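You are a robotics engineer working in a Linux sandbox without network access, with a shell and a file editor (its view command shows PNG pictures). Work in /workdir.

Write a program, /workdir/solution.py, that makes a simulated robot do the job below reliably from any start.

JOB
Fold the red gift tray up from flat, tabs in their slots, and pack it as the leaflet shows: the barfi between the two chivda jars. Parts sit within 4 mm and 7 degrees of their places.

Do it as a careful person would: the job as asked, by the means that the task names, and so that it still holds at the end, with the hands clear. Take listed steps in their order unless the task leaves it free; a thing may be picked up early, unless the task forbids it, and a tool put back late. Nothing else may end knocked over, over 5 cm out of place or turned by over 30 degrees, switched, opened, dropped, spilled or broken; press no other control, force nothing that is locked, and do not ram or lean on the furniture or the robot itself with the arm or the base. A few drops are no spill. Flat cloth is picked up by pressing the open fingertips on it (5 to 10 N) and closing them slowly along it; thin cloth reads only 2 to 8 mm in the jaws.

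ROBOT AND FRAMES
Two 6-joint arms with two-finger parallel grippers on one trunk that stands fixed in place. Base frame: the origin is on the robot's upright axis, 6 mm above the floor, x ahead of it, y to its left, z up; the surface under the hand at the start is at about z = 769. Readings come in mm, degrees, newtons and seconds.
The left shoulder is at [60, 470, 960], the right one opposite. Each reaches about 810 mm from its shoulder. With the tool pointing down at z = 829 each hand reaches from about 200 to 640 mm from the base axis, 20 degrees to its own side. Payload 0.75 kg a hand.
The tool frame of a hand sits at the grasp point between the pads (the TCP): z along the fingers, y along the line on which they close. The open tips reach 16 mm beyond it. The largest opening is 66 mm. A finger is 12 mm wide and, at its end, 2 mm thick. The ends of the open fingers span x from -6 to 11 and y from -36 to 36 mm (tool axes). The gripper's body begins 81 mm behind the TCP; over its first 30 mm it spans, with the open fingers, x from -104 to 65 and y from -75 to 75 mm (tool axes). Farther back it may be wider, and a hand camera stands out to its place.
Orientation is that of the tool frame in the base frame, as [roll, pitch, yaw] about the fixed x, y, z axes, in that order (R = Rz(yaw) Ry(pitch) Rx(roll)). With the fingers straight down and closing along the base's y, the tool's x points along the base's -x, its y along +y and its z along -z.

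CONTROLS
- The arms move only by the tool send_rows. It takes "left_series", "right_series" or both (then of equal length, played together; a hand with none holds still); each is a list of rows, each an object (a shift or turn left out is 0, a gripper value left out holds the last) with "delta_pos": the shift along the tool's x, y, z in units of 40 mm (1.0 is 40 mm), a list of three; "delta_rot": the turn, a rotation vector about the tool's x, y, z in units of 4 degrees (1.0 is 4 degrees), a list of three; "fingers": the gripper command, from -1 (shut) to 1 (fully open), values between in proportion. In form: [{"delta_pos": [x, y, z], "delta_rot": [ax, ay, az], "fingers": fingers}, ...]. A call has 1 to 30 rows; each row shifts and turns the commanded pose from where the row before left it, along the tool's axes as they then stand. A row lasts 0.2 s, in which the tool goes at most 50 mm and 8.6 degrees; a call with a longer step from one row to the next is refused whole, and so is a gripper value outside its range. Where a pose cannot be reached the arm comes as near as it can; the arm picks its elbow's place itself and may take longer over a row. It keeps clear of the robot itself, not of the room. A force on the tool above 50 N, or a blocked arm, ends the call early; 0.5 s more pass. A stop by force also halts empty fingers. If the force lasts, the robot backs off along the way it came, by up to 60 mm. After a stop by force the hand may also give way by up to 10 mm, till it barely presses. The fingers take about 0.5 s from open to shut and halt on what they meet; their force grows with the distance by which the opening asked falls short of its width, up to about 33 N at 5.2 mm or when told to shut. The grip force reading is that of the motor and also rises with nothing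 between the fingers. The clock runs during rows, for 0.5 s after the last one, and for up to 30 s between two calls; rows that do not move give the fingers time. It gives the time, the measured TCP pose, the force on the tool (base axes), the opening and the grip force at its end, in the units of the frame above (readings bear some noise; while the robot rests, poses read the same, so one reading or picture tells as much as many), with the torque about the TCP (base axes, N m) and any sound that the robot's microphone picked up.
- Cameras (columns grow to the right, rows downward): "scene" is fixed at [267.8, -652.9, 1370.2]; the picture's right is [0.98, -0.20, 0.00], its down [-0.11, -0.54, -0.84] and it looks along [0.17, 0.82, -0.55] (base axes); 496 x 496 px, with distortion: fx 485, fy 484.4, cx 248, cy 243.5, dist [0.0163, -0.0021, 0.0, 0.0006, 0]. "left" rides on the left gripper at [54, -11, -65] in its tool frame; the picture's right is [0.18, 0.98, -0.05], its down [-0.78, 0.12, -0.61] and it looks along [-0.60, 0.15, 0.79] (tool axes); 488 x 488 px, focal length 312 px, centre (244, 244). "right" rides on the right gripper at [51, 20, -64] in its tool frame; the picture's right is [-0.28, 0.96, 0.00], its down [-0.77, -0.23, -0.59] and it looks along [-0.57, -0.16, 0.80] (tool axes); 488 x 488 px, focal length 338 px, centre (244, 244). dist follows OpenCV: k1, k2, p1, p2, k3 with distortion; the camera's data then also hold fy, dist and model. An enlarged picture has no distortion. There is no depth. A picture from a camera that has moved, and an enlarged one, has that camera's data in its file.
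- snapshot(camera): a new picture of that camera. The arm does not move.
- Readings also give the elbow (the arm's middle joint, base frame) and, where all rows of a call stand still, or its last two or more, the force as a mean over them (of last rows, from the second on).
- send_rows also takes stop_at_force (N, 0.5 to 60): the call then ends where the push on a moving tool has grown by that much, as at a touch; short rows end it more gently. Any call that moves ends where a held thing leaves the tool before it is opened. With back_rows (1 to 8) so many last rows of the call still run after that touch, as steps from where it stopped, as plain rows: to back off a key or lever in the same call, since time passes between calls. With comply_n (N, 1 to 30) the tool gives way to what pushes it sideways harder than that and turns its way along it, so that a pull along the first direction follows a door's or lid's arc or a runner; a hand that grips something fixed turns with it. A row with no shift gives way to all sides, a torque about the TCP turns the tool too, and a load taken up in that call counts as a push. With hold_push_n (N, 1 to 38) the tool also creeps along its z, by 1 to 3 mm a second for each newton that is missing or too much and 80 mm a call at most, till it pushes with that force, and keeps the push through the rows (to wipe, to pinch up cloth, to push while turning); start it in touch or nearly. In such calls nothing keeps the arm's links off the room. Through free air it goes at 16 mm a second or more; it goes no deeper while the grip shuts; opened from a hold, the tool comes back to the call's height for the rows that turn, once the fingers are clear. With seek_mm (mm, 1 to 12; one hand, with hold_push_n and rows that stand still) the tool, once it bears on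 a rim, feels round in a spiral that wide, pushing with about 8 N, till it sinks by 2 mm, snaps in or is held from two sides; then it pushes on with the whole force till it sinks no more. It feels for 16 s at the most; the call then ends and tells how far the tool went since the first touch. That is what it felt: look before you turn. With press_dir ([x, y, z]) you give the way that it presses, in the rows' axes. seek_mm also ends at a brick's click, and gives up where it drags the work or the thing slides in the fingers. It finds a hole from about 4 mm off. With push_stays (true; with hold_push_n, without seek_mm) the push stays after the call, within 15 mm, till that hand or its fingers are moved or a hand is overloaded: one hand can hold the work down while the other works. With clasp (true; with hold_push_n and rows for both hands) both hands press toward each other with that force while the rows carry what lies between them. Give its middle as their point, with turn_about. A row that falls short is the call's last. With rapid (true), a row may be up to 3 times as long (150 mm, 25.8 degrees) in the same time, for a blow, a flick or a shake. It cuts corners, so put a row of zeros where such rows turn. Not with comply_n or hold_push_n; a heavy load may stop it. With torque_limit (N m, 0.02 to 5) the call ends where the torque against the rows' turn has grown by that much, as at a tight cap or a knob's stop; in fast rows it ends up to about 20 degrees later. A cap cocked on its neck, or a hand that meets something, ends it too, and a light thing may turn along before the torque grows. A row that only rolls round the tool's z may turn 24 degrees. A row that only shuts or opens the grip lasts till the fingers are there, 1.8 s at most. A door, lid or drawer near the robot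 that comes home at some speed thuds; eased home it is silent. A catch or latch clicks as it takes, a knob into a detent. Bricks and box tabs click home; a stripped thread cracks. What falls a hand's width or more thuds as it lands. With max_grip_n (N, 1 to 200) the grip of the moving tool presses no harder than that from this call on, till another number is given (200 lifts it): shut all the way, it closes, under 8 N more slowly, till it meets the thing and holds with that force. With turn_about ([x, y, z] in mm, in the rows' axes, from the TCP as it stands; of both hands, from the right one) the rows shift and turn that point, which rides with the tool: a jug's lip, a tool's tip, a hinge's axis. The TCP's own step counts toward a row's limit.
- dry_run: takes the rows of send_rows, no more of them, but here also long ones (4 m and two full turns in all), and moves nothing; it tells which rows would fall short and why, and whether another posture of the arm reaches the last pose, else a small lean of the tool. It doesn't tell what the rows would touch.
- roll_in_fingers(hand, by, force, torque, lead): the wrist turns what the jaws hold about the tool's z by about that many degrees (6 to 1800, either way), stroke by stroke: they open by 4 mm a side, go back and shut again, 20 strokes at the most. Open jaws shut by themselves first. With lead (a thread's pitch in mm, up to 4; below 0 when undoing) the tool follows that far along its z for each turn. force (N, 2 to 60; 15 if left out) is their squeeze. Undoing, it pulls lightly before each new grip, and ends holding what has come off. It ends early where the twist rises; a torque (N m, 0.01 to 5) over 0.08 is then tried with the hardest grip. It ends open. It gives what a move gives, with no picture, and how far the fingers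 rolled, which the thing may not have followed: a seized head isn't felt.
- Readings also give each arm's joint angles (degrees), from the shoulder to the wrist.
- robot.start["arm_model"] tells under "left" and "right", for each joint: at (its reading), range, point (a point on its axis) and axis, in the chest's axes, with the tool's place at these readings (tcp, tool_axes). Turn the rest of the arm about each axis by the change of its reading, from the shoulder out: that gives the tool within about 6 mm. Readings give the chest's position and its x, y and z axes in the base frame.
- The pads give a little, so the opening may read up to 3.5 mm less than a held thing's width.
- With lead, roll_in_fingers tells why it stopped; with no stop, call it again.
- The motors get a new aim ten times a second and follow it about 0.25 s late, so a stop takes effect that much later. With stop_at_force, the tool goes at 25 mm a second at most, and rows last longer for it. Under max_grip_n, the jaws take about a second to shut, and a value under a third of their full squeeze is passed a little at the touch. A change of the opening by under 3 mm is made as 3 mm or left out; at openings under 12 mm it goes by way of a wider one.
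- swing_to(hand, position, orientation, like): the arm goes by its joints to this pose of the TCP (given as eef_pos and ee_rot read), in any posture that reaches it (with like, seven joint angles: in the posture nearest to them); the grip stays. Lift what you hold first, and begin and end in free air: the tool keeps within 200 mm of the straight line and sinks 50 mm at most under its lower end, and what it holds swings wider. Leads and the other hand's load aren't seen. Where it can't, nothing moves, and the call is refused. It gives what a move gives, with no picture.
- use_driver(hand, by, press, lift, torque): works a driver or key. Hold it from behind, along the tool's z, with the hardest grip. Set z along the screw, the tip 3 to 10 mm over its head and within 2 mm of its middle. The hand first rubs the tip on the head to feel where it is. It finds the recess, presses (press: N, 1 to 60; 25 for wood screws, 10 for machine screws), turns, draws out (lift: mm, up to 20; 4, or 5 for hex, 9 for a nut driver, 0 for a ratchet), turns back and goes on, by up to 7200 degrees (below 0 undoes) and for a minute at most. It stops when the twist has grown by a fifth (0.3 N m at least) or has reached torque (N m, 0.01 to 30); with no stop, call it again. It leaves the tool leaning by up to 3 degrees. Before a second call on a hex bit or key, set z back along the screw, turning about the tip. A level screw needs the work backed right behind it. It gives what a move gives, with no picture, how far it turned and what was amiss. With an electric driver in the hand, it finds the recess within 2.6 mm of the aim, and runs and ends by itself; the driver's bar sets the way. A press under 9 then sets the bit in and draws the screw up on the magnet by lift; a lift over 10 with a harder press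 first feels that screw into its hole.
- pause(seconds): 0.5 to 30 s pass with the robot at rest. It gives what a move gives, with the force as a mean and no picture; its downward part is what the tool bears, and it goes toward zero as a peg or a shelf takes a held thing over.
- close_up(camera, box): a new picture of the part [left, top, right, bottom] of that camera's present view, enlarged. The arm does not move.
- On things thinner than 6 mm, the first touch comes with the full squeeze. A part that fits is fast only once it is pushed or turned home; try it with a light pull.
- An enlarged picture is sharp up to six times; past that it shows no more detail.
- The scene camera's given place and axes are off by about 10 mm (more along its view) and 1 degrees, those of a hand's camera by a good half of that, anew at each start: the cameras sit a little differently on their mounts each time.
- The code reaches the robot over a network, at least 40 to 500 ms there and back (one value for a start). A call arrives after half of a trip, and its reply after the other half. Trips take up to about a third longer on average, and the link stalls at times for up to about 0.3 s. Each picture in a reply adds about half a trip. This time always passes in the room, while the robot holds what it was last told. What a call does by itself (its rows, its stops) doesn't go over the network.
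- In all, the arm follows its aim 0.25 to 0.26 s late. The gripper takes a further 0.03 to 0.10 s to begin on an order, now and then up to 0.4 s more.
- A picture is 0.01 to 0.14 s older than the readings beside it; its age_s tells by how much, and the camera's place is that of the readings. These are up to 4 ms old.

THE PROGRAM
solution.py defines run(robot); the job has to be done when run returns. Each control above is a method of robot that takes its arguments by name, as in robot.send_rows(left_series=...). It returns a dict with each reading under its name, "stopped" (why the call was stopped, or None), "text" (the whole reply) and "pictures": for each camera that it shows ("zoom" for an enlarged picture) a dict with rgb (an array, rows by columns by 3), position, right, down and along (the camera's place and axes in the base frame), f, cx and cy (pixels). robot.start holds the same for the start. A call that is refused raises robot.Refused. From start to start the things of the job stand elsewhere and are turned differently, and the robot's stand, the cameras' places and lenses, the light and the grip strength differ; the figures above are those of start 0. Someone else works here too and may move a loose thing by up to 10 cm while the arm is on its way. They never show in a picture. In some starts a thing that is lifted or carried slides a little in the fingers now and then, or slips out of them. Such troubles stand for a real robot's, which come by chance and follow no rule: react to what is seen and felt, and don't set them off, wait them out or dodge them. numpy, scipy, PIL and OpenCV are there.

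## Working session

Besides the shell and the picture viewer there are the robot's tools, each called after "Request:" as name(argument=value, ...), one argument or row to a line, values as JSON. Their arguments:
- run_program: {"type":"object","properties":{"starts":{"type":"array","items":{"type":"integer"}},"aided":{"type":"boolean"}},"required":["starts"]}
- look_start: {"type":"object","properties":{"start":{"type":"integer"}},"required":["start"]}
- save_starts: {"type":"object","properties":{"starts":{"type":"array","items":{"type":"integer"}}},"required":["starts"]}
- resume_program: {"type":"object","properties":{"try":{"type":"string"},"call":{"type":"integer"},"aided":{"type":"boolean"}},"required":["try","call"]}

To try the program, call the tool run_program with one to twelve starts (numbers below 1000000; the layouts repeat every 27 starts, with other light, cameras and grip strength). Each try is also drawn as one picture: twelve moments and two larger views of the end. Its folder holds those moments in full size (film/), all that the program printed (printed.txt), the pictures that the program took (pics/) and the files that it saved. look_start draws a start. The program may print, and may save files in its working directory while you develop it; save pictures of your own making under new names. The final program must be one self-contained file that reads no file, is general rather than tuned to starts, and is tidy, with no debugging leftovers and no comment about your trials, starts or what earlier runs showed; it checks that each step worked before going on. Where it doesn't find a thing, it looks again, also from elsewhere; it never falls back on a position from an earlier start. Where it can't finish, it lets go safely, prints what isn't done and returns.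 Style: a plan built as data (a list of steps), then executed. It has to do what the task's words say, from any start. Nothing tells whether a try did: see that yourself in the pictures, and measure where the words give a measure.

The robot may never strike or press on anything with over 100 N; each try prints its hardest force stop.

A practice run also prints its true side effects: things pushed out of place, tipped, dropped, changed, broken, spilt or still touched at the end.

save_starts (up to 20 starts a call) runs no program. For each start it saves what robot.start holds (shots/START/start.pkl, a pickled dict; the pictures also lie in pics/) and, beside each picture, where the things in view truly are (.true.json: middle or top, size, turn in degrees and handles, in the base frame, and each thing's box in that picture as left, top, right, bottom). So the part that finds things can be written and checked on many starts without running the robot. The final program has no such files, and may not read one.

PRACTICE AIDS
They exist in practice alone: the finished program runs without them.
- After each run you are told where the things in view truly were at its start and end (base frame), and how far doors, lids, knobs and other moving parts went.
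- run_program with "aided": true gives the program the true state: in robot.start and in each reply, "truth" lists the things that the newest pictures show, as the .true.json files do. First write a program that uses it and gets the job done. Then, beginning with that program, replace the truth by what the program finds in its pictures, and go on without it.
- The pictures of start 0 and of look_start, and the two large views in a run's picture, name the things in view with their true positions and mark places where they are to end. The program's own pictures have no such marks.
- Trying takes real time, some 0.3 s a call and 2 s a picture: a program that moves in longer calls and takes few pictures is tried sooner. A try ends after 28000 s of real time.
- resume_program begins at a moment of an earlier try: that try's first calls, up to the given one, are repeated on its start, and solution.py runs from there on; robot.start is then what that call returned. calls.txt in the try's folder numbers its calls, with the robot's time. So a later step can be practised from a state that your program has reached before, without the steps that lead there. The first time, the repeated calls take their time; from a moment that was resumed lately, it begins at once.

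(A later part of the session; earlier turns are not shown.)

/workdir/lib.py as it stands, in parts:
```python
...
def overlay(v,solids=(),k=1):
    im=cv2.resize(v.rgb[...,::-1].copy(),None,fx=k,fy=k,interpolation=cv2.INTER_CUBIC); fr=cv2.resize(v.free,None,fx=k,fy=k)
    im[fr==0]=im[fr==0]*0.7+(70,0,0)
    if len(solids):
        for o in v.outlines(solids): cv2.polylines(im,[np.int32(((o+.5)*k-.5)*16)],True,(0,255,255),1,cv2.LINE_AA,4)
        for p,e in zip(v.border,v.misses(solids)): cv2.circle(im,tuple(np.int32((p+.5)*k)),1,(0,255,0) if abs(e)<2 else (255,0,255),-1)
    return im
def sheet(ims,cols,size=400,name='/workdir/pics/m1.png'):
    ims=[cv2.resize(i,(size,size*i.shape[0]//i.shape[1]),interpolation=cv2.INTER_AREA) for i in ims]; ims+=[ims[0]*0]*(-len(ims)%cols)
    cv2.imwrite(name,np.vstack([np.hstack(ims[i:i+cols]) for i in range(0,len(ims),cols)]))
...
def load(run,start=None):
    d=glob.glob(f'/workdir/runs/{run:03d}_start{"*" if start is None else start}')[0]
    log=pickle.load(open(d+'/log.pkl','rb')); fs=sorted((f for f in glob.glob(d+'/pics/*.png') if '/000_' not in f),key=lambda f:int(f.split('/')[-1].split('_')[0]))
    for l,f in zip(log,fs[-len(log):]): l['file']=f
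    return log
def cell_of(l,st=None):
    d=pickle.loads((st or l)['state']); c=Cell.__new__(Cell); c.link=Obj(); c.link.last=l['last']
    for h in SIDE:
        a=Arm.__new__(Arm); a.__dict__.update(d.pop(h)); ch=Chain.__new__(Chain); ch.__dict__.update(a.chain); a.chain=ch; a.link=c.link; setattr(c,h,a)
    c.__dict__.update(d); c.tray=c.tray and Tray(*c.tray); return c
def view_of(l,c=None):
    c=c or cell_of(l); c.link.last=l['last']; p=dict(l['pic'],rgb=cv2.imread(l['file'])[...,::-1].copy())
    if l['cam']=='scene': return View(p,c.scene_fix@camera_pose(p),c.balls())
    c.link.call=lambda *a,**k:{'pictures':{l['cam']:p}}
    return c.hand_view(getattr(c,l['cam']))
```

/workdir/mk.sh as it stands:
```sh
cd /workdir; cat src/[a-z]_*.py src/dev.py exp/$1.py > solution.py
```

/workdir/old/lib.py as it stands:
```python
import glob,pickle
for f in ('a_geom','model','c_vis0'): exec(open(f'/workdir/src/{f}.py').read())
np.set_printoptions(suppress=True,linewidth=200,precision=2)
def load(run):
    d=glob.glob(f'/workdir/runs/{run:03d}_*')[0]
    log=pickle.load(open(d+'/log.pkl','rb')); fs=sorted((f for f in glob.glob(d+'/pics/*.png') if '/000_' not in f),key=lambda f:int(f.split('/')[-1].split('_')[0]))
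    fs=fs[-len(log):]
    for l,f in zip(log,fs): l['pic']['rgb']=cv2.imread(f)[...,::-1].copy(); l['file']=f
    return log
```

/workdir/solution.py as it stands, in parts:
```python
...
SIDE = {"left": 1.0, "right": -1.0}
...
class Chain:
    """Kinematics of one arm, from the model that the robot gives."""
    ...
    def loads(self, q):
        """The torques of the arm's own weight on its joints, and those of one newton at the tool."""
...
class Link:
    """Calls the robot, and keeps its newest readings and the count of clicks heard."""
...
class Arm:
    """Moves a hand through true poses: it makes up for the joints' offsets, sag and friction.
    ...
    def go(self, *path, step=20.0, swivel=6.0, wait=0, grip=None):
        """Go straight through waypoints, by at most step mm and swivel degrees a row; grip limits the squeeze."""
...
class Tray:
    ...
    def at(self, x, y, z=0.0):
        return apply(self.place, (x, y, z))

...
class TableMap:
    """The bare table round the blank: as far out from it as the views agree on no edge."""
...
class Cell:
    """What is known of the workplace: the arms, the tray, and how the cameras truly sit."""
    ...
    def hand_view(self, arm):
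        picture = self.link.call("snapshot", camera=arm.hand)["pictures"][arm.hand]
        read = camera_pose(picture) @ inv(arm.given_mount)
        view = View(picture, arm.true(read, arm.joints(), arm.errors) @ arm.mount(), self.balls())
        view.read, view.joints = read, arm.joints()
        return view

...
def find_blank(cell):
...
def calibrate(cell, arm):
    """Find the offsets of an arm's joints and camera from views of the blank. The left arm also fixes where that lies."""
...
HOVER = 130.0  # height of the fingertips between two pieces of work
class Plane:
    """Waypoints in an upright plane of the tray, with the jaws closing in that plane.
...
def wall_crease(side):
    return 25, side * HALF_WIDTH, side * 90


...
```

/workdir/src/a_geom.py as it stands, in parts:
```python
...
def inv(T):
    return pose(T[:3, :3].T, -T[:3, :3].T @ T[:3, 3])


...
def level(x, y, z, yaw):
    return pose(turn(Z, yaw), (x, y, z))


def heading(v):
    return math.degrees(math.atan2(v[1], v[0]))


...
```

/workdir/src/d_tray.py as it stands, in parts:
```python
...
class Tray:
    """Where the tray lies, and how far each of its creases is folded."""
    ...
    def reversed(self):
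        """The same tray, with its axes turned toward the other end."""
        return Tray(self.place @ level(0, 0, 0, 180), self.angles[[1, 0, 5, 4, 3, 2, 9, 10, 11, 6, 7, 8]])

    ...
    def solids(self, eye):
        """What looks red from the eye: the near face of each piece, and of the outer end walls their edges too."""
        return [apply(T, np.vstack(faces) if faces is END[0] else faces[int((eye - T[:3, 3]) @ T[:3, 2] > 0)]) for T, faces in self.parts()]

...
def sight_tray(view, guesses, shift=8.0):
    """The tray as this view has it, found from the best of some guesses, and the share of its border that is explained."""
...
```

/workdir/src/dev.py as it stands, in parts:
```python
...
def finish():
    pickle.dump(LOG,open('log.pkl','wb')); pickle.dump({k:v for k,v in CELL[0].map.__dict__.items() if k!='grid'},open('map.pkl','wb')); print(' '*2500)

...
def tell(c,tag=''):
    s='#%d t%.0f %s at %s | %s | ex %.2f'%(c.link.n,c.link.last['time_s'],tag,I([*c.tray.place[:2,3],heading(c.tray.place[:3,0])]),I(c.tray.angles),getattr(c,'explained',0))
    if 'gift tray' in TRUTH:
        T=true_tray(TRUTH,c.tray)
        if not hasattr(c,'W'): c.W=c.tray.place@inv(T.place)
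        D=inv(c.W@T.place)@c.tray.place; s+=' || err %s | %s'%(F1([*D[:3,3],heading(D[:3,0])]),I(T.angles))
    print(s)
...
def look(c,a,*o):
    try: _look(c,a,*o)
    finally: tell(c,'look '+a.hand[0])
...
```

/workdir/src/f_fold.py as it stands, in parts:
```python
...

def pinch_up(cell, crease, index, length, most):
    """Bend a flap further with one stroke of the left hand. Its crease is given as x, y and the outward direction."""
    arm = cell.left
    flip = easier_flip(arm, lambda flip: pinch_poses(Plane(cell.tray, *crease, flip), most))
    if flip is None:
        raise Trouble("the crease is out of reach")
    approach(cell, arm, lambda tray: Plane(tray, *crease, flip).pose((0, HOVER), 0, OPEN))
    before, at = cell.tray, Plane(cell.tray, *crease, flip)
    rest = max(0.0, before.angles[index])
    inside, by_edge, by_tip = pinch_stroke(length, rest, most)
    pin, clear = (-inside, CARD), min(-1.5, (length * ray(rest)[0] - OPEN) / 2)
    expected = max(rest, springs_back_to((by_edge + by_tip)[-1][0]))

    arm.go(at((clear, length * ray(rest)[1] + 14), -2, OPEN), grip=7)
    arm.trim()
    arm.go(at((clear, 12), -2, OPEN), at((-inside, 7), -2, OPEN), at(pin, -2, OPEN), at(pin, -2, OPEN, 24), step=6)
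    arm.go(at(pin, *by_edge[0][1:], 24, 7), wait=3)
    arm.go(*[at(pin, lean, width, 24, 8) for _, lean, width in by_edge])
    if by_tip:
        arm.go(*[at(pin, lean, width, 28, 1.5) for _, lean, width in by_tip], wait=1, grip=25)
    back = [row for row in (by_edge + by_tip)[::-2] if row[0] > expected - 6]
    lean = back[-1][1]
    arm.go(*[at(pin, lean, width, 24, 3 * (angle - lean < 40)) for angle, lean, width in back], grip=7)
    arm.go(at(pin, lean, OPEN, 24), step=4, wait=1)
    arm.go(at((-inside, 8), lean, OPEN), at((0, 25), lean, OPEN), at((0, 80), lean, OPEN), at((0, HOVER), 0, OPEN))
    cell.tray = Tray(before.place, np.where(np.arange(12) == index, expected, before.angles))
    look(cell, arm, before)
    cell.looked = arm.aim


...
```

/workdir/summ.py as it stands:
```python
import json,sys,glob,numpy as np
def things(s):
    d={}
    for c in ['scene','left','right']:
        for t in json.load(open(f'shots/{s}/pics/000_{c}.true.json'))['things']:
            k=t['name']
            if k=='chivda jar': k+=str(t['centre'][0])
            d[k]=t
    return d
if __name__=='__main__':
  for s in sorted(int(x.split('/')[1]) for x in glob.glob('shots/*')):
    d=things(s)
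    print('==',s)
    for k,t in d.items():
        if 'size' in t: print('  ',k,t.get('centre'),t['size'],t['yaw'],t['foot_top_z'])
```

```bash
cd /workdir && sed 's/  */ /g; s/pinch_up //' runs/030_start0/printed.txt | head -52 | cut -c1-170; echo; sed 's/  */ /g; s/pinch_up //' runs/030_start7/printed.txt | head -18 | cut -c1-170; grep look runs/030_start3/printed.txt | cut -c1-170
```

```text
left [ 0. 0.02 -0.12 0.92 1.84 -1.25 -2.2 -6.16 -6.17 0.15 -0.4 -0.23 0. 0. -0. ] (np.float64(0.6503732625915766), 8)
right [ 0.56 0.01 -0. -1.68 -0.28 -0.1 -2.45 -4.01 -2.13 -0.03 0.27 0.22 -6.75 -0.16 -0.62] (np.float64(0.3491565565861084), 4)
#30 t45 cal at 476 209 120 | 0 0 0 0 0 0 0 0 0 0 0 0 | ex 0.00 || err 0.0 0.0 0.0 0.0 | 0 0 0 0 0 0 0 0 0 0 0 0
PASS 1
#32 t47 look l at 481 201 120 | -1 0 0 0 -6 0 1 0 0 -2 0 -1 | ex 0.96 || err -8.6 0.0 0.0 0.1 | 0 0 0 0 0 0 0 0 0 0 0 0
 #33 l tips 25.8 133.1 11.2 / 25.9 67.1 13.3 err 0.9 -0.4 -0.6 F -1 -2 3 w 66.0 0.1
 #34 l trim tips 26.5 134.1 10.0 / 26.7 68.2 12.0 err 1.5 0.6 -1.9 F 6 2 2 w 66.0 0.0
 #35 l trim tips 21.8 132.6 14.3 / 22.0 66.6 16.3 err -3.2 -1.0 2.4 F 10 3 1 w 66.0 0.0
 #36 l trim tips 27.6 134.5 7.8 / 27.8 68.6 9.8 err 2.6 1.0 -4.0 F -10 -3 -4 w 66.0 0.1
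 #37 l tips 27.1 134.4 0.7 / 27.2 68.5 3.2 err 2.1 0.5 0.1 F -1 -1 29 w 66.0 0.1
 #38 l tips 27.5 131.2 1.0 / 27.5 68.6 3.2 err 2.4 0.9 0.0 F 10 5 25 w 62.6 9.0
 #39 l tips 27.1 107.3 50.3 / 26.4 68.5 4.7 err 1.2 2.0 1.3 F 11 11 31 w 59.9 5.8
 #40 l tips 27.4 125.8 25.8 / 25.9 69.7 4.2 err 1.4 1.7 0.7 F -6 -1 15 w 60.1 6.6
 #41 l tips 27.7 129.9 26.6 / 26.2 69.1 3.8 err 1.9 1.3 -0.0 F -6 -2 14 w 64.9 0.1
 #42 l tips 25.0 136.3 130.4 / 25.3 70.3 130.1 err 0.2 1.3 0.3 F -11 -5 -1 w 66.0 0.1
#43 t71 look l at 477 207 120 | 21 0 0 0 0 0 1 0 0 -1 0 1 | ex 0.98 || err -1.3 0.0 0.0 -0.1 | 22 0 0 0 0 0 0 0 0 0 0 0
PASS 1
 #44 l tips 26.7 131.5 33.3 / 26.8 65.5 35.4 err 1.7 0.1 -1.0 F -2 -1 4 w 66.0 0.0
 #45 l trim tips 23.9 131.3 34.7 / 24.1 65.3 36.8 err -1.1 -0.1 0.3 F 9 2 2 w 66.0 0.0
 #46 l trim tips 24.9 131.8 33.3 / 25.1 65.9 35.4 err -0.1 0.4 -1.1 F -5 -2 0 w 66.0 0.0
 #47 l trim tips 25.1 131.9 33.3 / 25.2 65.9 35.5 err 0.1 0.4 -1.0 F -9 -3 -3 w 66.0 0.2
 #48 l tips 25.9 128.6 1.0 / 25.8 62.9 3.2 err 0.8 0.7 0.3 F 0 2 22 w 65.7 0.0
 #49 l tips 26.0 123.8 1.4 / 25.7 63.0 3.3 err 0.7 0.7 0.2 F 8 4 21 w 60.8 9.1
 #50 l tips 26.1 96.6 46.5 / 25.4 62.4 4.6 err 0.3 1.7 1.2 F 8 10 29 w 54.1 4.8
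 #51 l tips 27.3 120.9 17.1 / 25.9 64.5 3.7 err 1.4 2.1 0.1 F -7 -2 11 w 57.9 0.1
 #52 l tips 27.4 126.8 18.7 / 25.9 63.3 3.7 err 1.5 1.4 0.1 F -8 -2 12 w 65.2 0.0
 #53 l tips 25.5 136.5 131.4 / 25.5 70.6 130.6 err 0.5 1.4 1.0 F -9 -3 -2 w 65.9 0.0
#54 t96 look l at 485 204 119 | 37 0 0 0 -4 0 1 0 0 -2 0 0 | ex 0.96 || err -8.9 -1.2 0.0 0.4 | 39 0 0 0 0 0 0 0 0 0 0 0
PASS 1
 #55 l tips 25.0 128.8 50.5 / 24.8 62.9 52.5 err -0.2 1.7 0.5 F -1 0 3 w 65.9 0.0
 #56 l trim tips 24.2 126.6 49.4 / 24.1 60.7 51.5 err -0.9 -0.4 -0.5 F -3 -1 1 w 65.9 0.1
 #57 l trim tips 26.5 127.1 48.4 / 26.5 61.2 50.4 err 1.4 0.0 -1.6 F -7 -1 -2 w 65.9 0.1
 #58 l trim tips 25.3 126.5 50.6 / 25.1 60.7 52.8 err 0.1 -0.5 0.7 F 4 2 -3 w 65.9 0.0
 #59 l tips 25.3 117.5 1.0 / 25.2 51.9 3.3 err 0.2 -0.4 0.3 F 6 2 21 w 65.7 0.1
 #60 l tips 25.7 107.0 1.6 / 25.7 52.1 3.3 err 0.6 -3.0 0.4 F 5 0 19 w 55.0 3.6
 #61 l tips 26.0 73.8 26.3 / 25.9 53.8 4.3 err 0.5 -0.5 -2.4 F 5 9 24 w 29.7 0.0
 #62 l tips 27.1 110.4 12.8 / 26.4 53.9 3.7 err 1.6 1.8 0.6 F -6 -2 11 w 57.2 0.1
 #63 l tips 27.2 117.3 14.1 / 26.3 53.0 3.8 err 1.6 0.6 0.6 F -6 -2 11 w 65.1 0.1
 #64 l tips 23.0 134.2 134.2 / 23.2 68.5 134.2 err -1.8 -0.7 4.2 F 0 -2 -5 w 65.7 0.2
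#65 t118 look l at 485 205 119 | 60 0 0 0 -3 0 2 0 0 -2 0 -1 | ex 0.98 || err -8.3 -1.1 0.0 0.2 | 60 0 0 0 0 0 0 0 0 0 0 0
PASS -1
#67 t120 look l at 483 208 119 | 60 0 0 0 -3 -3 2 0 0 -1 0 -1 | ex 0.97 || err -4.4 -0.1 0.0 0.1 | 60 0 0 0 0 0 0 0 0 0 0 0
 #68 l tips 24.6 -65.5 12.9 / 24.9 -131.1 10.7 err -0.2 2.2 -1.2 F -2 0 3 w 65.7 0.1
 #69 l trim tips 24.3 -68.6 14.7 / 24.5 -134.2 12.0 err -0.6 -1.0 0.4 F 10 10 2 w 65.7 0.0
 #70 l trim tips 26.5 -66.8 10.4 / 26.7 -132.4 7.4 err 1.5 0.7 -4.1 F -11 -9 -4 w 65.7 0.1
 #71 l trim tips 25.0 -67.8 14.7 / 25.2 -133.5 11.7 err 0.0 -0.3 0.2 F 2 2 -4 w 65.7 0.0
 #72 l tips 24.1 -69.2 3.4 / 24.3 -134.6 0.7 err -0.7 -1.1 0.2 F -5 -4 21 w 65.4 0.1
 #73 l tips 27.0 -69.5 3.6 / 27.3 -129.7 1.5 err 2.1 -0.7 0.5 F -11 -9 10 w 60.2 6.2
 #74 l tips 28.2 -67.3 4.1 / 30.2 -100.9 43.7 err 3.9 1.7 -2.2 F 0 0 24 w 52.0 0.1
 #75 l tips 27.8 -67.9 3.5 / 28.5 -124.2 18.3 err 3.0 1.0 -0.5 F 9 6 22 w 58.2 0.1
 #76 l tips 27.6 -67.5 3.1 / 28.8 -130.8 19.3 err 3.0 0.1 -0.8 F 7 4 20 w 65.3 0.1
 #77 l tips 24.2 -70.8 133.5 / 24.1 -136.8 133.5 err -0.8 -1.8 3.5 F 12 11 -2 w 66.0 0.1

left [ 0. 0.09 0.03 -4.04 -0.63 4.22 -4.84 -6.87 -9.33 0.15 -0.08 -0.18 -0. 0. -0. ] (np.float64(0.8333291515344813), 8)
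right [ 0.45 0.1 0.07 1.78 1.43 0.29 0.49 -0.77 -2.99 -0.02 0.16 0.11 25.77 2.15 0.38] (np.float64(0.28368255423464245), 4)
#30 t52 cal at 428 333 93 | 0 0 0 0 0 0 0 0 0 0 0 0 | ex 0.00 || err 0.0 -0.0 0.0 -0.0 | 0 0 0 0 0 0 0 0 0 0 0 0
PASS 1
#32 t54 look l at 428 332 92 | 0 0 0 0 1 0 0 0 0 0 0 0 | ex 0.98 || err -0.2 -0.4 0.0 -0.2 | 0 0 0 0 0 0 0 0 0 0 0 0
 #33 l tips 27.1 134.5 12.1 / 26.4 68.5 14.1 err 1.7 1.0 0.1 F 0 -2 3 w 66.0 0.2
 #34 l trim tips 24.8 132.3 11.7 / 24.4 66.3 14.2 err -0.4 -1.1 -0.1 F 5 6 1 w 66.0 0.2
 #35 l trim tips 24.1 132.6 11.8 / 23.7 66.6 14.3 err -1.1 -0.8 0.0 F -1 -4 -1 w 66.0 0.0
 #36 l trim tips 25.4 135.3 11.4 / 25.0 69.4 13.4 err 0.2 1.8 -0.6 F -4 -6 -5 w 66.0 0.1
 #37 l tips 26.7 136.3 1.0 / 26.6 70.4 3.2 err 1.6 2.4 0.2 F 2 0 22 w 66.0 0.0
 #38 l tips 26.5 132.2 1.5 / 26.4 71.0 3.1 err 1.5 2.6 0.3 F 3 9 22 w 61.2 5.4
 #39 l tips 26.1 103.7 50.9 / 25.8 65.7 3.8 err 0.8 -1.5 0.9 F 4 13 30 w 60.5 6.4
 #40 l tips 26.4 126.1 19.5 / 25.9 67.0 3.6 err 1.1 -0.7 0.2 F -3 -6 12 w 61.2 8.5
 #41 l tips 26.4 129.7 20.4 / 25.9 66.6 3.4 err 1.1 -1.3 -0.2 F -4 -5 12 w 65.3 0.0
 #42 l tips 25.0 136.9 129.0 / 24.8 70.9 128.8 err -0.1 1.8 -1.1 F -3 -7 0 w 66.0 0.2
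#43 t80 look l at 428 332 92 | 24 0 0 0 1 0 0 0 0 0 0 0 | ex 0.47 || err 1.5 -19.5 -172.0 -0.2 | 23 0 0 0 0 0 1 0 0 0 0 0
Traceback (most recent call last):
 File "solution.py", line 946, in run
#30 t45 look l at 370 196 100 | -1 0 0 0 -6 0 2 0 0 0 0 -5 | ex 0.93 || err -8.7 -0.1 0.0 0.0 | 0 0 0 0 0 0 0 0 0 0 0 0
#41 t70 look l at 369 204 99 | 21 0 0 0 0 0 2 0 0 1 0 -2 | ex 0.98 || err -1.3 0.1 0.0 -0.4 | 23 0 0 0 0 0 0 0 0 0 0 0
#50 t94 look l at 377 207 98 | 40 1 0 0 0 0 2 0 0 2 0 -3 | ex 0.93 || err 0.7 0.4 0.0 -0.2 | 40 0 0 0 0 0 0 0 0 0 0 0
#60 t116 look l at 380 198 98 | 64 0 0 0 -2 0 3 0 0 1 0 -6 | ex 0.96 || err -8.7 -0.1 0.0 -0.2 | 64 0 0 0 0 0 0 0 0 0 0 0
#62 t118 look l at 379 203 98 | 64 0 0 0 -2 -3 3 0 0 1 0 -4 | ex 0.97 || err -4.2 0.3 0.0 -0.3 | 64 0 0 0 0 0 0 0 0 0 0 0
#73 t142 look l at 374 206 99 | 64 1 0 0 -2 -2 3 0 0 1 0 -2 | ex 0.98 || err -1.5 0.6 0.0 -0.4 | 63 0 0 0 0 0 0 0 0 0 0 0
#82 t165 look l at 373 208 100 | 64 2 0 0 -2 -1 3 0 0 0 0 -1 | ex 0.98 || err 0.2 0.4 0.0 -0.0 | 63 1 0 0 0 0 0 0 0 0 0 0
#93 t184 look l at 366 208 99 | 64 1 0 0 -2 0 3 0 0 0 0 0 | ex 0.98 || err 0.3 0.7 0.0 -0.2 | 63 0 0 0 0 0 0 0 0 0 0 0
#104 t209 look l at 361 209 100 | 64 2 0 0 -2 -1 3 0 0 0 0 0 | ex 0.98 || err 0.0 0.2 0.0 -0.6 | 63 1 0 0 0 0 0 0 0 0 0 0
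#115 t233 look l at 360 208 100 | 64 1 0 0 -2 0 3 0 0 0 0 1 | ex 0.98 || err 0.6 0.3 0.0 -0.1 | 63 0 0 0 0 0 0 0 0 0 0 0
#117 t236 look l at 362 200 100 | 63 0 0 0 -2 0 4 0 0 -1 0 -3 | ex 0.95 || err -7.9 -0.7 0.0 -0.1 | 63 0 0 0 0 0 0 0 0 0 0 0
#129 t260 look l at 367 203 100 | 87 -2 0 0 0 0 4 0 0 -1 0 -3 | ex 0.98 || err -6.8 -2.2 0.0 -0.2 | 76 0 -4 0 -4 0 0 0 0 0 0 0
#131 t263 look l at 363 210 100 | 87 1 0 0 0 0 0 0 0 -1 0 -3 | ex 0.79 || err 1.1 0.3 0.0 -0.2 | 76 0 -4 0 -4 0 0 0 0 0 0 0
#142 t287 look l at 366 206 101 | 87 0 0 0 0 0 0 0 18 -1 0 -3 | ex 0.75 || err 0.9 -0.1 -1.0 -0.5 | 75 0 -4 0 -4 0 0 -1 18 0 0 0
```

```bash
cd /workdir && cat >> lib.py <<'E'
NAMES=['front wall','back wall','left front ear','left back ear','right front ear','right back ear']+[a+b for a in('left ','right ') for b in('outer wall','wall top','inner wall')]
def true_tray(truth,like):
    t=truth['gift tray']; T=Tray(level(*t['centre'][:2],t['centre'][2]-1.5,t['yaw']+180),[truth.get(n,{}).get('now',0) for n in NAMES])
    return T if T.place[:3,0]@like.place[:3,0]>0 else T.reversed()
def I(a): return ' '.join('%d'%round(x) for x in a)
def F1(a): return ' '.join('%.1f'%x for x in a)
def entry(run,start,n): return next(l for l in load(run,start) if l['n']==n)
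E
cat > v1.py <<'E'
from lib import *
ims=[]
for a in sys.argv[1:]:
    run,st,n=map(int,a.split(':')); l=entry(run,st,n); c=cell_of(l); v=view_of(l,c); t0=time.time()
    tr,ex=sight_tray(v,(c.tray,)); T=true_tray(l['truth'],tr); D=inv(c.W@T.place)@tr.place
    print(a,'%.2fs'%(time.time()-t0),'ex %.2f'%ex,F1([*D[:3,3],heading(D[:3,0])]),'|',I(tr.angles),'|',I(T.angles))
    ims.append(overlay(v,tr.solids(v.camera[:3,3])))
sheet(ims,min(3,len(ims)),488)
E
python3 v1.py 30:0:32 30:3:129 30:7:43 30:3:131 30:0:67 30:3:142
```

```text
30:0:32 0.46s ex 0.96 -8.6 0.0 0.0 0.1 | -1 0 0 0 -6 0 1 0 0 -2 0 -1 | 0 0 0 0 0 0 0 0 0 0 0 0
30:3:129 0.38s ex 0.98 -6.8 -2.2 0.0 -0.2 | 87 -2 0 0 0 0 4 0 0 -1 0 -3 | 76 0 -4 0 -4 0 0 0 0 0 0 0
30:7:43 0.65s ex 0.47 1.4 -16.4 -172.0 -0.5 | 21 0 0 0 1 0 0 0 0 0 0 0 | 23 0 0 0 0 0 1 0 0 0 0 0
30:3:131 0.39s ex 0.79 1.1 0.3 0.0 -0.2 | 87 1 0 0 0 0 0 0 0 -1 0 -3 | 76 0 -4 0 -4 0 0 0 0 0 0 0
30:0:67 0.31s ex 0.97 -4.4 -0.1 0.0 0.1 | 60 0 0 0 -3 -3 2 0 0 -1 0 -1 | 60 0 0 0 0 0 0 0 0 0 0 0
30:3:142 0.31s ex 0.75 0.9 -0.1 -1.0 -0.5 | 87 0 0 0 0 0 0 0 18 -1 0 -3 | 75 0 -4 0 -4 0 0 -1 18 0 0 0
```

View /workdir/pics/m1.png

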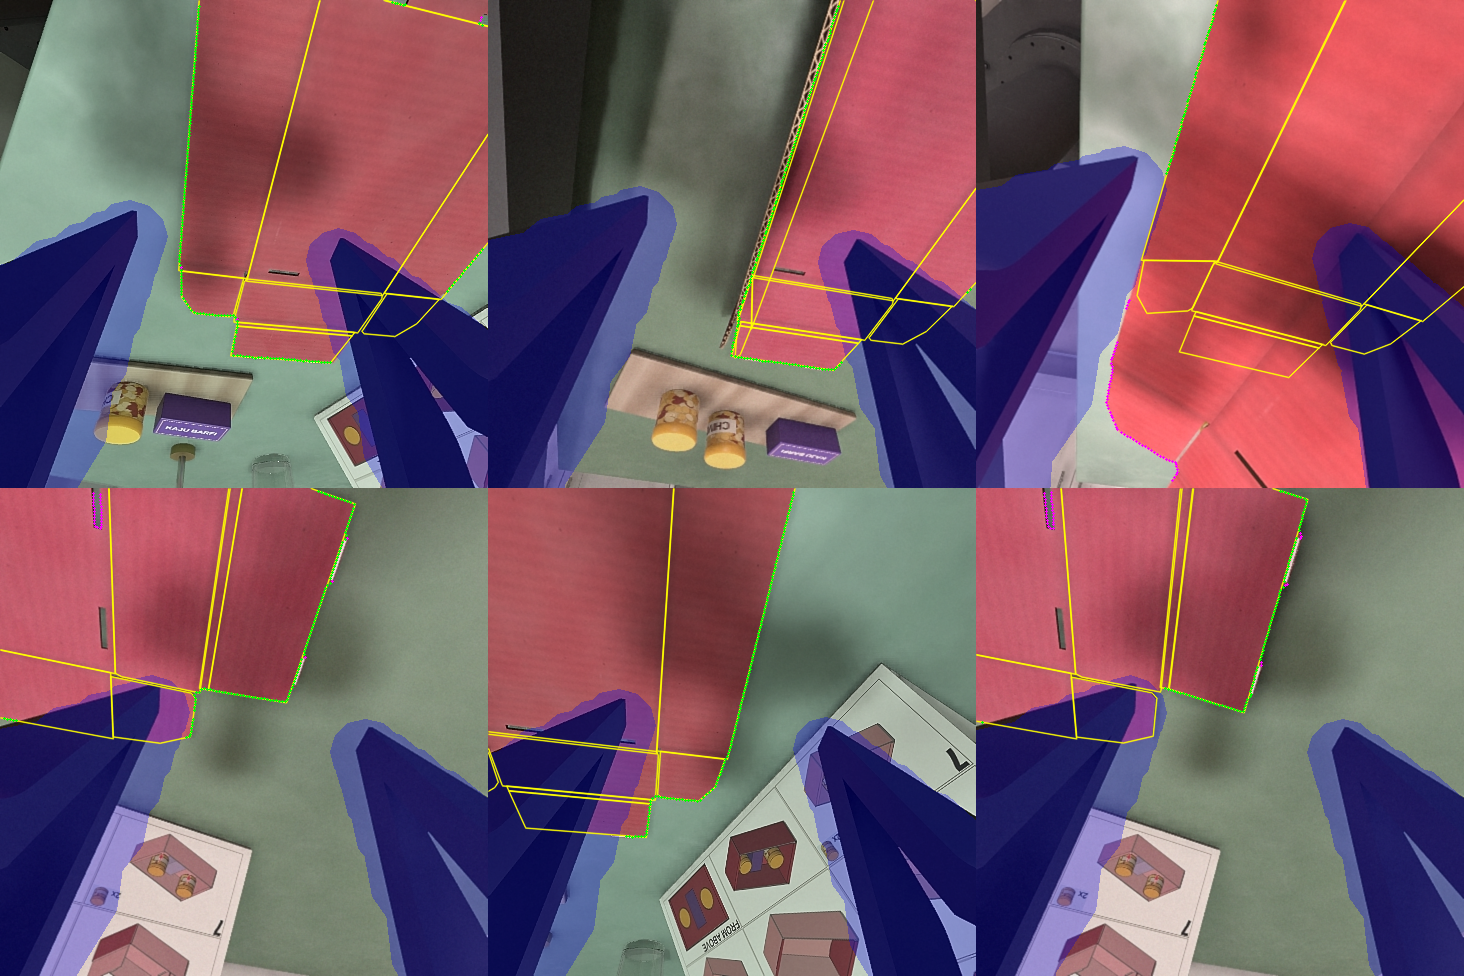

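```bash
cd /workdir && for s in 0 3; do sed 's/  */ /g; s/pinch_up //' runs/030_start$s/printed.txt | grep -v "trim\|look" | awk '/PASS/{n++; k=0} {k++} (n>=4 && n<=8 && k>=3 && k<=5) || (n>8 && k>=3 && k<=16)' | cut -c1-150; echo; done
```

```text
 #72 l tips 24.1 -69.2 3.4 / 24.3 -134.6 0.7 err -0.7 -1.1 0.2 F -5 -4 21 w 65.4 0.1
 #73 l tips 27.0 -69.5 3.6 / 27.3 -129.7 1.5 err 2.1 -0.7 0.5 F -11 -9 10 w 60.2 6.2
 #74 l tips 28.2 -67.3 4.1 / 30.2 -100.9 43.7 err 3.9 1.7 -2.2 F 0 0 24 w 52.0 0.1
 #83 l tips 24.4 -68.0 3.3 / 24.3 -133.9 0.4 err -0.6 -0.2 0.0 F -5 -4 20 w 65.9 0.0
 #84 l tips 27.3 -70.3 3.8 / 27.4 -129.1 1.5 err 2.3 -1.0 0.6 F -2 -4 11 w 58.8 11.5
 #85 l tips 27.8 -68.3 4.5 / 29.6 -100.6 42.5 err 3.4 1.3 -2.6 F -4 -3 22 w 49.9 0.1
 #92 l tips 25.4 -67.3 3.5 / 25.4 -133.1 0.8 err 0.4 0.6 0.3 F -2 -1 22 w 65.9 0.0
 #93 l tips 25.4 -67.4 3.6 / 25.5 -132.1 1.0 err 0.5 -1.1 0.3 F -8 -7 10 w 64.8 5.6
 #94 l tips 26.9 -66.5 4.3 / 28.7 -99.3 43.3 err 2.5 2.9 -2.3 F 0 0 27 w 51.0 0.1
 #103 l tips 24.4 -69.0 3.4 / 24.3 -134.9 0.6 err -0.6 -1.2 0.1 F -7 -4 23 w 66.0 0.0
 #104 l tips 25.2 -69.8 3.7 / 25.3 -132.1 1.8 err 0.3 -2.1 0.7 F -11 -9 10 w 62.4 5.0
 #105 l tips 27.4 -69.2 4.4 / 28.9 -100.8 41.8 err 3.0 0.8 -3.0 F -4 -3 22 w 49.0 0.2
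 #114 l tips 25.9 -66.8 3.3 / 26.1 -132.6 0.6 err 1.0 1.0 0.1 F -3 -4 23 w 65.9 0.1
 #115 l tips 26.0 -66.3 3.7 / 26.2 -131.7 1.6 err 1.2 -0.2 0.6 F -9 -9 10 w 65.5 8.3
 #116 l tips 26.7 -66.0 4.5 / 28.5 -98.9 43.6 err 2.4 3.3 -2.1 F -3 -2 24 w 51.1 0.0
 #125 l tips 23.9 97.4 0.9 / 23.7 31.7 3.3 err -1.2 -1.0 0.3 F 2 2 21 w 65.7 0.0
 #126 l tips 23.9 86.9 1.9 / 23.7 32.0 3.8 err -1.2 -3.3 0.7 F 4 1 19 w 54.9 1.8
 #127 l tips 24.2 71.0 9.0 / 23.7 32.2 3.7 err -1.1 -1.7 0.2 F 5 3 19 w 39.2 4.4
 #128 l tips 24.3 52.1 15.9 / 23.7 36.9 4.6 err -1.6 5.2 1.9 F 8 11 32 w 19.0 8.9
 #129 l tips 24.7 79.6 9.5 / 24.1 35.9 3.7 err -0.7 2.9 0.6 F -8 -2 11 w 44.1 0.0
 #130 l tips 25.3 97.1 11.8 / 24.0 31.9 3.8 err -0.4 -0.6 0.4 F -10 -3 11 w 65.7 0.1
 #131 l tips 23.7 133.2 132.0 / 23.9 67.2 131.6 err -1.1 -1.8 1.8 F 0 -1 -5 w 66.0 0.0
 #137 l tips 24.4 95.5 1.0 / 24.1 29.6 3.3 err -0.8 0.6 0.3 F 0 1 20 w 65.9 0.0
 #138 l tips 24.4 73.0 1.5 / 24.2 29.7 3.2 err -0.8 1.6 0.2 F 4 2 18 w 43.4 6.3
 #139 l tips 24.4 72.8 1.5 / 24.3 29.6 3.2 err -0.8 1.4 0.2 F 5 2 19 w 43.2 5.4
 #140 l tips 24.5 53.2 16.2 / 24.0 35.7 4.5 err -1.4 7.9 1.9 F 9 11 29 w 21.1 9.5
 #141 l tips 24.8 75.4 7.4 / 24.2 35.0 3.7 err -0.6 5.4 0.8 F -8 -1 10 w 40.6 0.1
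 #142 l tips 25.3 95.4 8.7 / 24.4 29.7 3.7 err -0.2 0.8 0.5 F -8 -3 10 w 65.9 0.0
 #143 l tips 22.8 134.4 133.8 / 22.9 68.4 133.3 err -2.1 -0.7 3.6 F 1 -1 -4 w 66.0 0.0
Traceback (most recent call last):
 File "solution.py", line 946, in run
 File "solution.py", line 872, in pinch_up
 raise Trouble("the tray is not as expected")
<run_path>.Trouble: the tray is not as expected

 

 #67 l tips 24.3 -68.8 3.1 / 24.4 -134.7 0.3 err -0.6 -0.9 -0.2 F 2 4 20 w 65.9 0.1
 #68 l tips 26.1 -68.7 2.9 / 26.1 -129.5 1.0 err 1.1 -0.1 -0.1 F -7 -8 9 w 60.8 9.1
 #69 l tips 27.6 -67.7 3.5 / 28.2 -99.4 41.5 err 2.8 2.5 -3.8 F -1 -1 22 w 49.5 0.0
 #76 l tips 27.0 -66.6 3.0 / 27.4 -132.5 -0.1 err 2.1 1.1 -0.4 F 2 4 24 w 65.9 0.0
 #77 l tips 27.0 -66.9 3.2 / 27.3 -131.9 0.6 err 2.1 -0.7 -0.1 F -5 -9 8 w 65.1 8.0
 #78 l tips 28.0 -67.3 4.1 / 29.2 -98.9 42.2 err 3.4 2.8 -3.1 F 1 1 26 w 49.5 0.0
 #87 l tips 27.0 -67.9 5.6 / 27.1 -132.6 2.7 err 2.0 0.3 2.3 F 8 10 29 w 64.7 0.0
 #88 l tips 27.2 -75.5 4.1 / 27.2 -131.3 3.1 err 2.2 -4.4 1.6 F -6 -10 9 w 55.8 1.6
 #89 l tips 28.7 -71.7 3.8 / 29.8 -103.7 42.5 err 4.1 -1.9 -3.0 F -4 -7 19 w 50.3 0.1
 #98 l tips 24.8 -67.8 3.1 / 25.2 -133.7 0.2 err -0.1 -0.1 -0.2 F 1 3 20 w 65.9 0.0
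 #99 l tips 25.8 -67.9 3.2 / 26.1 -130.7 1.5 err 1.0 -0.4 0.3 F -6 -9 8 w 62.8 5.5
 #100 l tips 27.5 -67.5 3.7 / 28.2 -99.3 42.2 err 2.7 2.6 -3.3 F 0 0 24 w 49.9 0.0
 #109 l tips 28.7 -66.4 2.8 / 28.7 -131.9 -0.2 err 3.6 1.5 -0.6 F 0 0 25 w 65.5 0.0
 #110 l tips 28.6 -66.7 3.3 / 28.7 -131.7 0.9 err 3.6 -0.5 0.1 F -7 -10 7 w 65.1 8.8
 #111 l tips 29.2 -66.5 4.0 / 30.1 -98.6 42.7 err 4.4 3.3 -2.8 F 0 0 27 w 50.3 0.0
 #122 l tips 24.4 96.5 0.7 / 23.9 31.4 3.0 err -1.0 1.9 -0.1 F 1 3 22 w 65.1 0.2
 #123 l tips 23.5 86.3 1.8 / 23.8 32.6 3.3 err -1.5 0.1 0.4 F 4 2 17 w 53.8 1.9
 #124 l tips 23.4 72.7 6.6 / 23.4 33.9 3.1 err -1.7 1.7 -0.2 F 5 3 19 w 39.0 4.4
 #125 l tips 24.0 52.8 16.2 / 23.5 35.4 4.2 err -1.7 7.2 1.7 F 5 11 34 w 21.1 9.2
 #126 l tips 24.7 76.6 10.3 / 23.7 35.0 3.7 err -1.0 6.2 0.6 F -7 0 8 w 42.1 0.1
 #127 l tips 24.2 95.3 13.5 / 23.6 30.2 3.5 err -1.2 1.2 0.2 F -5 -5 6 w 65.9 0.1
 #128 l tips 25.1 134.5 131.6 / 24.3 68.6 132.1 err -0.3 -0.3 1.8 F -6 -4 -3 w 65.9 0.1
 #132 l tips 176.1 0.8 14.4 / 241.9 1.3 12.3 err 0.3 1.0 0.5 F -1 -1 3 w 65.9 0.0
 #136 l tips 177.7 1.7 3.2 / 243.1 2.4 1.0 err 2.2 2.0 0.3 F 3 3 25 w 65.5 0.1
 #137 l tips 178.2 1.8 3.1 / 239.0 1.4 1.3 err 2.3 1.5 0.2 F 5 7 28 w 60.8 9.1
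 #138 l tips 178.5 0.6 4.7 / 213.1 1.0 50.9 err 3.2 0.5 1.1 F 9 6 36 w 57.7 6.6
 #139 l tips 179.9 0.8 4.1 / 233.6 2.1 21.8 err 2.6 1.3 0.4 F 1 -3 13 w 56.6 0.0
 #140 l tips 177.5 0.2 4.0 / 239.1 1.6 23.8 err 1.9 0.8 0.5 F -1 -2 15 w 64.7 0.1
 #141 l tips 178.1 -0.4 130.2 / 244.0 -0.1 130.1 err -0.1 -0.2 0.2 F -3 -6 -2 w 65.9 0.2
```

```bash
cd /workdir && sed -n 58,66p runs/030_start3/calls.txt | cut -c1-150; cat > res.py <<'E'
"""res.py RUN START N EXP : build solution.py that resumes at picture call N"""
from lib import *
import base64,zlib,json
run,st,n=map(int,sys.argv[1:4]); l=entry(run,st,n); d=glob.glob(f'runs/{run:03d}_start{st}')[0]
sp=pickle.load(open(d+'/scene.pkl','rb')) if os.path.exists(d+'/scene.pkl') else pickle.load(open(f'shots/{st}/start.pkl','rb'))['pictures']['scene']
sp=dict(sp,rgb=sp['rgb']*0); m=pickle.load(open(d+'/map.pkl','rb'))
blob=base64.b85encode(zlib.compress(pickle.dumps((l['state'],l['last'],l['truth'],n,sp,{k:m[k] for k in('edges','looks','blank')})))).decode()
os.system('sh mk.sh '+sys.argv[4]); open('solution.py','a').write('\nRESUME=%r\n'%blob); print(d.split('/')[-1],n,len(blob))
E
cat >> src/dev.py <<'E'
RESUME=None
def begin(robot):
    if not RESUME:
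        c=Cell(robot); CELL.append(c); return c
    import base64,zlib
    st,last,truth,n,sp,m=pickle.loads(zlib.decompress(base64.b85decode(RESUME))); TRUTH.update(truth)
    d=pickle.loads(st); c=Cell.__new__(Cell); c.link=Link(robot); c.link.last=last; c.link.n=n
    for h in SIDE:
        a=Arm.__new__(Arm); a.__dict__.update(d.pop(h)); ch=Chain.__new__(Chain); ch.__dict__.update(a.chain); a.chain=ch; a.link=c.link; setattr(c,h,a)
    c.__dict__.update(d); c.tray=Tray(*c.tray); c.scene_picture=sp; c.map=TableMap(); c.map.edges,c.map.looks=m['edges'],m['looks']; c.map.finish(m['blank']); CELL.append(c); return c
def run(robot):
    c=begin(robot)
    try: trial(c)
    except Exception as e:
        import traceback; print(traceback.format_exc()[-700:])
    finish()
def start_up(c):
    if RESUME: return
    find_blank(c)
    for a in (c.left,c.right):
        calibrate(c,a); print(a.hand,F1(a.errors),c.residual)
    c.map.finish(c.tray.place); tell(c,'cal')
E
sed -i "s/pickle.dump(LOG,open('log.pkl','wb'));/pickle.dump(LOG,open('log.pkl','wb')); pickle.dump(CELL[0].scene_picture,open('scene.pkl','wb'));/" src/dev.py
cat > exp/e3.py <<'E'
def trial(c):
    arm=c.left
    for tilt,press in ((-2,24),(-4,24),(-2,34)):
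        print('TRY',tilt,press)
        look(c,arm); at=Plane(c.tray,*wall_crease(-1),1); pin=(-1,3)
        arm.go(at((-1,14),tilt,66),grip=7); arm.go(at(pin,tilt,66),at(pin,tilt,66,press),step=6)
        arm.go(at(pin,tilt,62,press,7),wait=3)
        for l in (0,3,7,12): arm.go(at(pin,l,62,press,7))
        c.hand_view(arm); tell(c)
        arm.go(at(pin,0,66,press),at((0,HOVER),0,66))
E
python3 res.py 30 3 62 e3
```

```text
58 113.5 s send_rows
59 116.0 s send_rows
60 116.2 s snapshot
61 118.5 s swing_to
62 118.7 s snapshot
63 120.9 s send_rows
64 121.9 s send_rows
65 123.0 s send_rows
66 124.0 s send_rows
030_start3 62 45239
```

Request:
resume_program(
  try="030_start3",
  call=62,
  aided=true,
)

```text
start 3: the program ran to its end; ended at 154 s after 30 calls; force stops 0; side effects: none; picture: runs/031_start3/film.png
truly, at the start (base frame, mm): gift tray middle [374.0, 204.0, 729.0], turned -81.0 degrees; barfi pack middle [502.0, -153.0, 754.0], turned -178.0 degrees; chivda jar middle [320.0, -140.0, 764.0], turned 36.0 degrees; chivda jar middle [393.0, -166.0, 764.0], turned -110.0 degrees; gift tray right outer wall middle [397.0, 66.0, 729.0], turned to 0.0 degrees (shut 90.0, open 0.0); gift tray back wall middle [474.0, 220.0, 729.0], turned to 0.0 degrees (shut 90.0, open 0.0); gift tray front wall middle [275.0, 187.0, 729.0], turned to 0.0 degrees (shut 90.0, open 0.0); gift tray right back ear middle [494.0, 86.0, 729.0], turned to 0.0 degrees (shut 90.0, open 0.0); gift tray right wall top middle [403.0, 31.0, 729.0], turned to 0.0 degrees (shut 90.0, open 0.0); gift tray right front ear middle [299.0, 53.0, 729.0], turned to 0.0 degrees (shut 90.0, open 0.0); snack board middle [395.0, -151.0, 733.0], turned -95.0 degrees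; gift tray right inner wall middle [408.0, -3.0, 729.0], turned to 0.0 degrees (shut 90.0, open 0.0); gift tray left outer wall middle [352.0, 342.0, 729.0], turned to 0.0 degrees (shut 90.0, open 0.0); gift tray left back ear middle [450.0, 354.0, 729.0], turned to 0.0 degrees (shut 90.0, open 0.0); gift tray left front ear middle [254.0, 322.0, 729.0], turned to 0.0 degrees (shut 90.0, open 0.0); gift tray left wall top middle [346.0, 376.0, 729.0], turned to 0.0 degrees (shut 90.0, open 0.0)
truly, at the end (base frame, mm): gift tray middle [359.0, 207.0, 729.0], turned -78.0 degrees; barfi pack middle [502.0, -153.0, 754.0], turned -178.0 degrees; chivda jar middle [320.0, -140.0, 764.0], turned 36.0 degrees; chivda jar middle [393.0, -166.0, 764.0], turned -110.0 degrees; gift tray back wall middle [458.0, 228.0, 729.0], turned to 0.1 degrees (shut 90.0, open 0.0); gift tray left back ear middle [429.0, 361.0, 730.0], turned to 0.3 degrees (shut 90.0, open 0.0); gift tray leaflet middle [658.0, 283.0, 851.0], turned -95.0 degrees; gift tray right back ear middle [484.0, 94.0, 729.0], turned to 0.1 degrees (shut 90.0, open 0.0); gift tray left outer wall middle [331.0, 344.0, 729.0], turned to 0.1 degrees (shut 90.0, open 0.0); gift tray front wall middle [278.0, 190.0, 758.0], turned to 63.2 degrees (shut 90.0, open 0.0); gift tray right outer wall middle [388.0, 70.0, 729.0], turned to 0.1 degrees (shut 90.0, open 0.0); gift tray left wall top middle [324.0, 378.0, 729.0], turned to -0.0 degrees (shut 90.0, open 0.0); gift tray left front ear middle [251.0, 323.0, 756.0], turned to -0.0 degrees (shut 90.0, open 0.0); gift tray right wall top middle [395.0, 36.0, 729.0], turned to -0.0 degrees (shut 90.0, open 0.0); gift tray left inner wall middle [317.0, 412.0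, 729.0], turned to -0.0 degrees (shut 90.0, open 0.0); gift tray right front ear middle [306.0, 57.0, 756.0], turned to 0.0 degrees (shut 90.0, open 0.0)
truly, parts that move: gift tray right outer wall turns from 90 (shut) to 0 (open) degrees: 0 at the start, 0 to 0.4 on the way, 0.1 at the end; gift tray back wall turns from 90 (shut) to 0 (open) degrees: 0 at the start, 0 to 15.6 on the way, 0.1 at the end; gift tray front wall turns from 90 (shut) to 0 (open) degrees: 0 at the start, 0 to 123.7 on the way, 63.2 at the end; gift tray right back ear turns from 90 (shut) to 0 (open) degrees: 0 at the start, 0 to 0.1 on the way, 0.1 at the end; gift tray right wall top turns from 90 (shut) to 0 (open) degrees: 0 at the start, 0 to 0 on the way, -0 at the end; gift tray right front ear turns from 90 (shut) to 0 (open) degrees: 0 at the start, 0 to 0 on the way, 0 at the end; gift tray right inner wall turns from 90 (shut) to 0 (open) degrees: 0 at the start, 0 to 0 on the way, -0 at the end; gift tray left outer wall turns from 90 (shut) to 0 (open) degrees: 0 at the start, 0 to 0.3 on the way, 0.1 at the end
```

```bash
cd /workdir && cat > p.sh <<'E'
# p.sh RUN START [grep-v pattern]
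sed 's/  */ /g' /workdir/runs/$(printf %03d $1)_start$2/printed.txt | grep -v "${3:-zzzz}" | grep -v '^ *$' | cut -c1-175
E
sh p.sh 31 3
```

```text
TRY -2 24
#63 t118 look l at 379 203 98 | 64 0 0 0 -2 -3 3 0 0 1 0 -3 | ex 0.98 || err -3.6 0.3 0.0 -0.3 | 64 0 0 0 0 0 0 0 0 0 0 0
 #64 l trial tips 24.8 -66.1 12.4 / 24.9 -131.9 9.7 err -0.2 1.9 -1.8 F 1 2 4 w 65.9 0.1
 #65 l trial tips 25.7 -65.8 2.9 / 25.7 -131.6 -0.0 err 0.7 2.1 -0.4 F 1 3 26 w 65.9 0.1
 #66 l trial tips 25.7 -66.0 3.1 / 25.8 -131.0 0.6 err 0.8 0.4 -0.1 F -6 -8 13 w 65.1 8.2
 #67 l trial tips 26.0 -65.9 3.1 / 26.1 -131.0 2.9 err 1.1 0.5 0.0 F -6 -8 11 w 65.1 7.8
 #68 l trial tips 26.0 -66.1 3.3 / 26.1 -131.1 6.5 err 1.1 0.3 0.3 F -7 -8 10 w 65.1 7.5
 #69 l trial tips 25.9 -66.0 3.3 / 25.9 -130.2 11.2 err 0.8 0.6 0.4 F -7 -9 11 w 64.7 7.2
 #70 l trial tips 25.8 -65.8 3.3 / 25.9 -129.2 16.3 err 0.8 0.6 0.4 F -6 -9 12 w 64.7 6.4
#71 t127 at 379 203 98 | 64 0 0 0 -2 -3 3 0 0 1 0 -3 | ex 0.98 || err -3.6 0.3 0.0 -0.3 | 64 16 0 0 0 0 0 0 0 0 0 0
 #72 l trial tips 24.8 -69.2 131.5 / 24.7 -135.1 131.6 err -0.2 -0.1 1.6 F 1 -1 -5 w 65.9 0.1
TRY -4 24
#73 t130 look l at 370 206 100 | 64 1 0 0 -2 -1 3 0 0 1 0 -4 | ex 0.98 || err -1.0 0.3 0.0 -0.3 | 64 2 0 0 0 0 0 0 0 0 0 0
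 #74 l trial tips 24.6 -65.8 12.9 / 24.7 -131.5 8.0 err -0.3 2.2 -1.3 F -1 0 3 w 65.9 0.1
 #75 l trial tips 25.6 -66.8 4.7 / 25.8 -131.7 0.0 err 0.7 1.7 1.7 F 5 8 26 w 65.1 0.1
 #76 l trial tips 25.7 -74.7 3.3 / 25.6 -131.2 0.1 err 0.7 -3.8 0.9 F -5 -8 9 w 56.6 2.4
 #77 l trial tips 27.0 -73.1 3.3 / 27.2 -129.3 3.5 err 2.2 -2.2 0.4 F -7 -10 9 w 56.2 0.9
 #78 l trial tips 27.6 -72.8 3.2 / 27.8 -128.1 6.3 err 2.7 -1.5 0.1 F -7 -8 10 w 55.4 0.2
 #79 l trial tips 27.7 -72.6 3.4 / 28.4 -127.2 10.1 err 3.0 -1.2 -0.0 F -7 -10 7 w 55.0 0.2
 #80 l trial tips 28.4 -71.8 3.5 / 29.0 -125.7 14.7 err 3.7 -0.5 -0.3 F -6 -10 7 w 55.0 0.1
#81 t139 at 370 206 100 | 64 1 0 0 -2 -1 3 0 0 1 0 -4 | ex 0.98 || err -2.8 -3.4 -1.0 -1.3 | 63 0 0 0 0 0 0 0 0 0 0 0
 #82 l trial tips 25.4 -68.5 131.6 / 25.4 -134.4 131.7 err 0.5 0.5 1.7 F 0 0 -6 w 65.9 0.1
TRY -2 34
#83 t142 look l at 362 206 102 | 64 0 0 0 -2 -1 3 0 0 2 0 -4 | ex 0.98 || err -1.4 -0.3 0.0 0.0 | 63 0 0 0 0 0 0 0 0 0 0 0
 #84 l trial tips 25.2 -65.7 12.4 / 25.3 -131.6 10.0 err 0.3 2.3 -1.7 F -3 0 3 w 65.9 0.0
 #85 l trial tips 26.0 -65.8 4.6 / 26.1 -130.9 2.2 err 1.0 2.6 1.6 F 2 4 32 w 65.1 0.1
 #86 l trial tips 26.1 -75.6 3.7 / 26.0 -130.6 2.6 err 1.2 -3.9 1.3 F -3 -8 18 w 55.0 1.8
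 #87 l trial tips 26.9 -74.7 3.2 / 26.9 -129.3 3.6 err 1.9 -2.9 0.4 F -9 -11 15 w 54.6 1.6
 #88 l trial tips 27.2 -74.4 3.4 / 27.2 -128.9 6.2 err 2.3 -2.7 0.2 F -8 -11 14 w 54.6 1.2
 #89 l trial tips 27.3 -74.1 2.9 / 28.0 -126.7 9.4 err 2.7 -1.7 -0.6 F -8 -10 14 w 53.0 0.0
 #90 l trial tips 27.8 -73.2 3.4 / 28.9 -125.1 14.0 err 3.4 -1.0 -0.7 F -8 -10 13 w 53.0 0.1
#91 t151 at 362 206 102 | 64 0 0 0 -2 -1 3 0 0 2 0 -4 | ex 0.98 || err -3.0 -3.0 -1.0 -1.0 | 63 0 0 0 0 0 0 0 0 0 0 0
 #92 l trial tips 24.6 -69.3 131.2 / 25.0 -135.2 130.8 err -0.1 -0.4 1.0 F -1 0 -5 w 65.9 0.0
```

```bash
cd /workdir && cat > exp/e3.py <<'E'
def trial(c):
    arm=c.left
    for mode in 'ABCABC':
        print('TRY',mode); VERB[0]=0
        look(c,arm); at=Plane(c.tray,*wall_crease(-1),1); pin=(1,3); tilt=-2; press=24
        arm.go(at((1,14),tilt,66),grip=7); VERB[0]=1; arm.go(at(pin,tilt,66),at(pin,tilt,66,press),step=6)
        arm.go(at(pin,tilt,62,press,7),wait=3)
        arm.go(*[at(pin,l,62-l/27,press,{'A':8,'B':7-l/27,'C':70}[mode]) for l in (-2,1,4,7,10)])
        c.hand_view(arm); print(TRUTH['back wall']['now']); VERB[0]=0
        arm.go(at(pin,-2,62,press,7)); arm.go(at(pin,0,66,press),at((0,HOVER),0,66))
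E
python3 res.py 30 3 62 e3
```

```text
030_start3 62 45239
```

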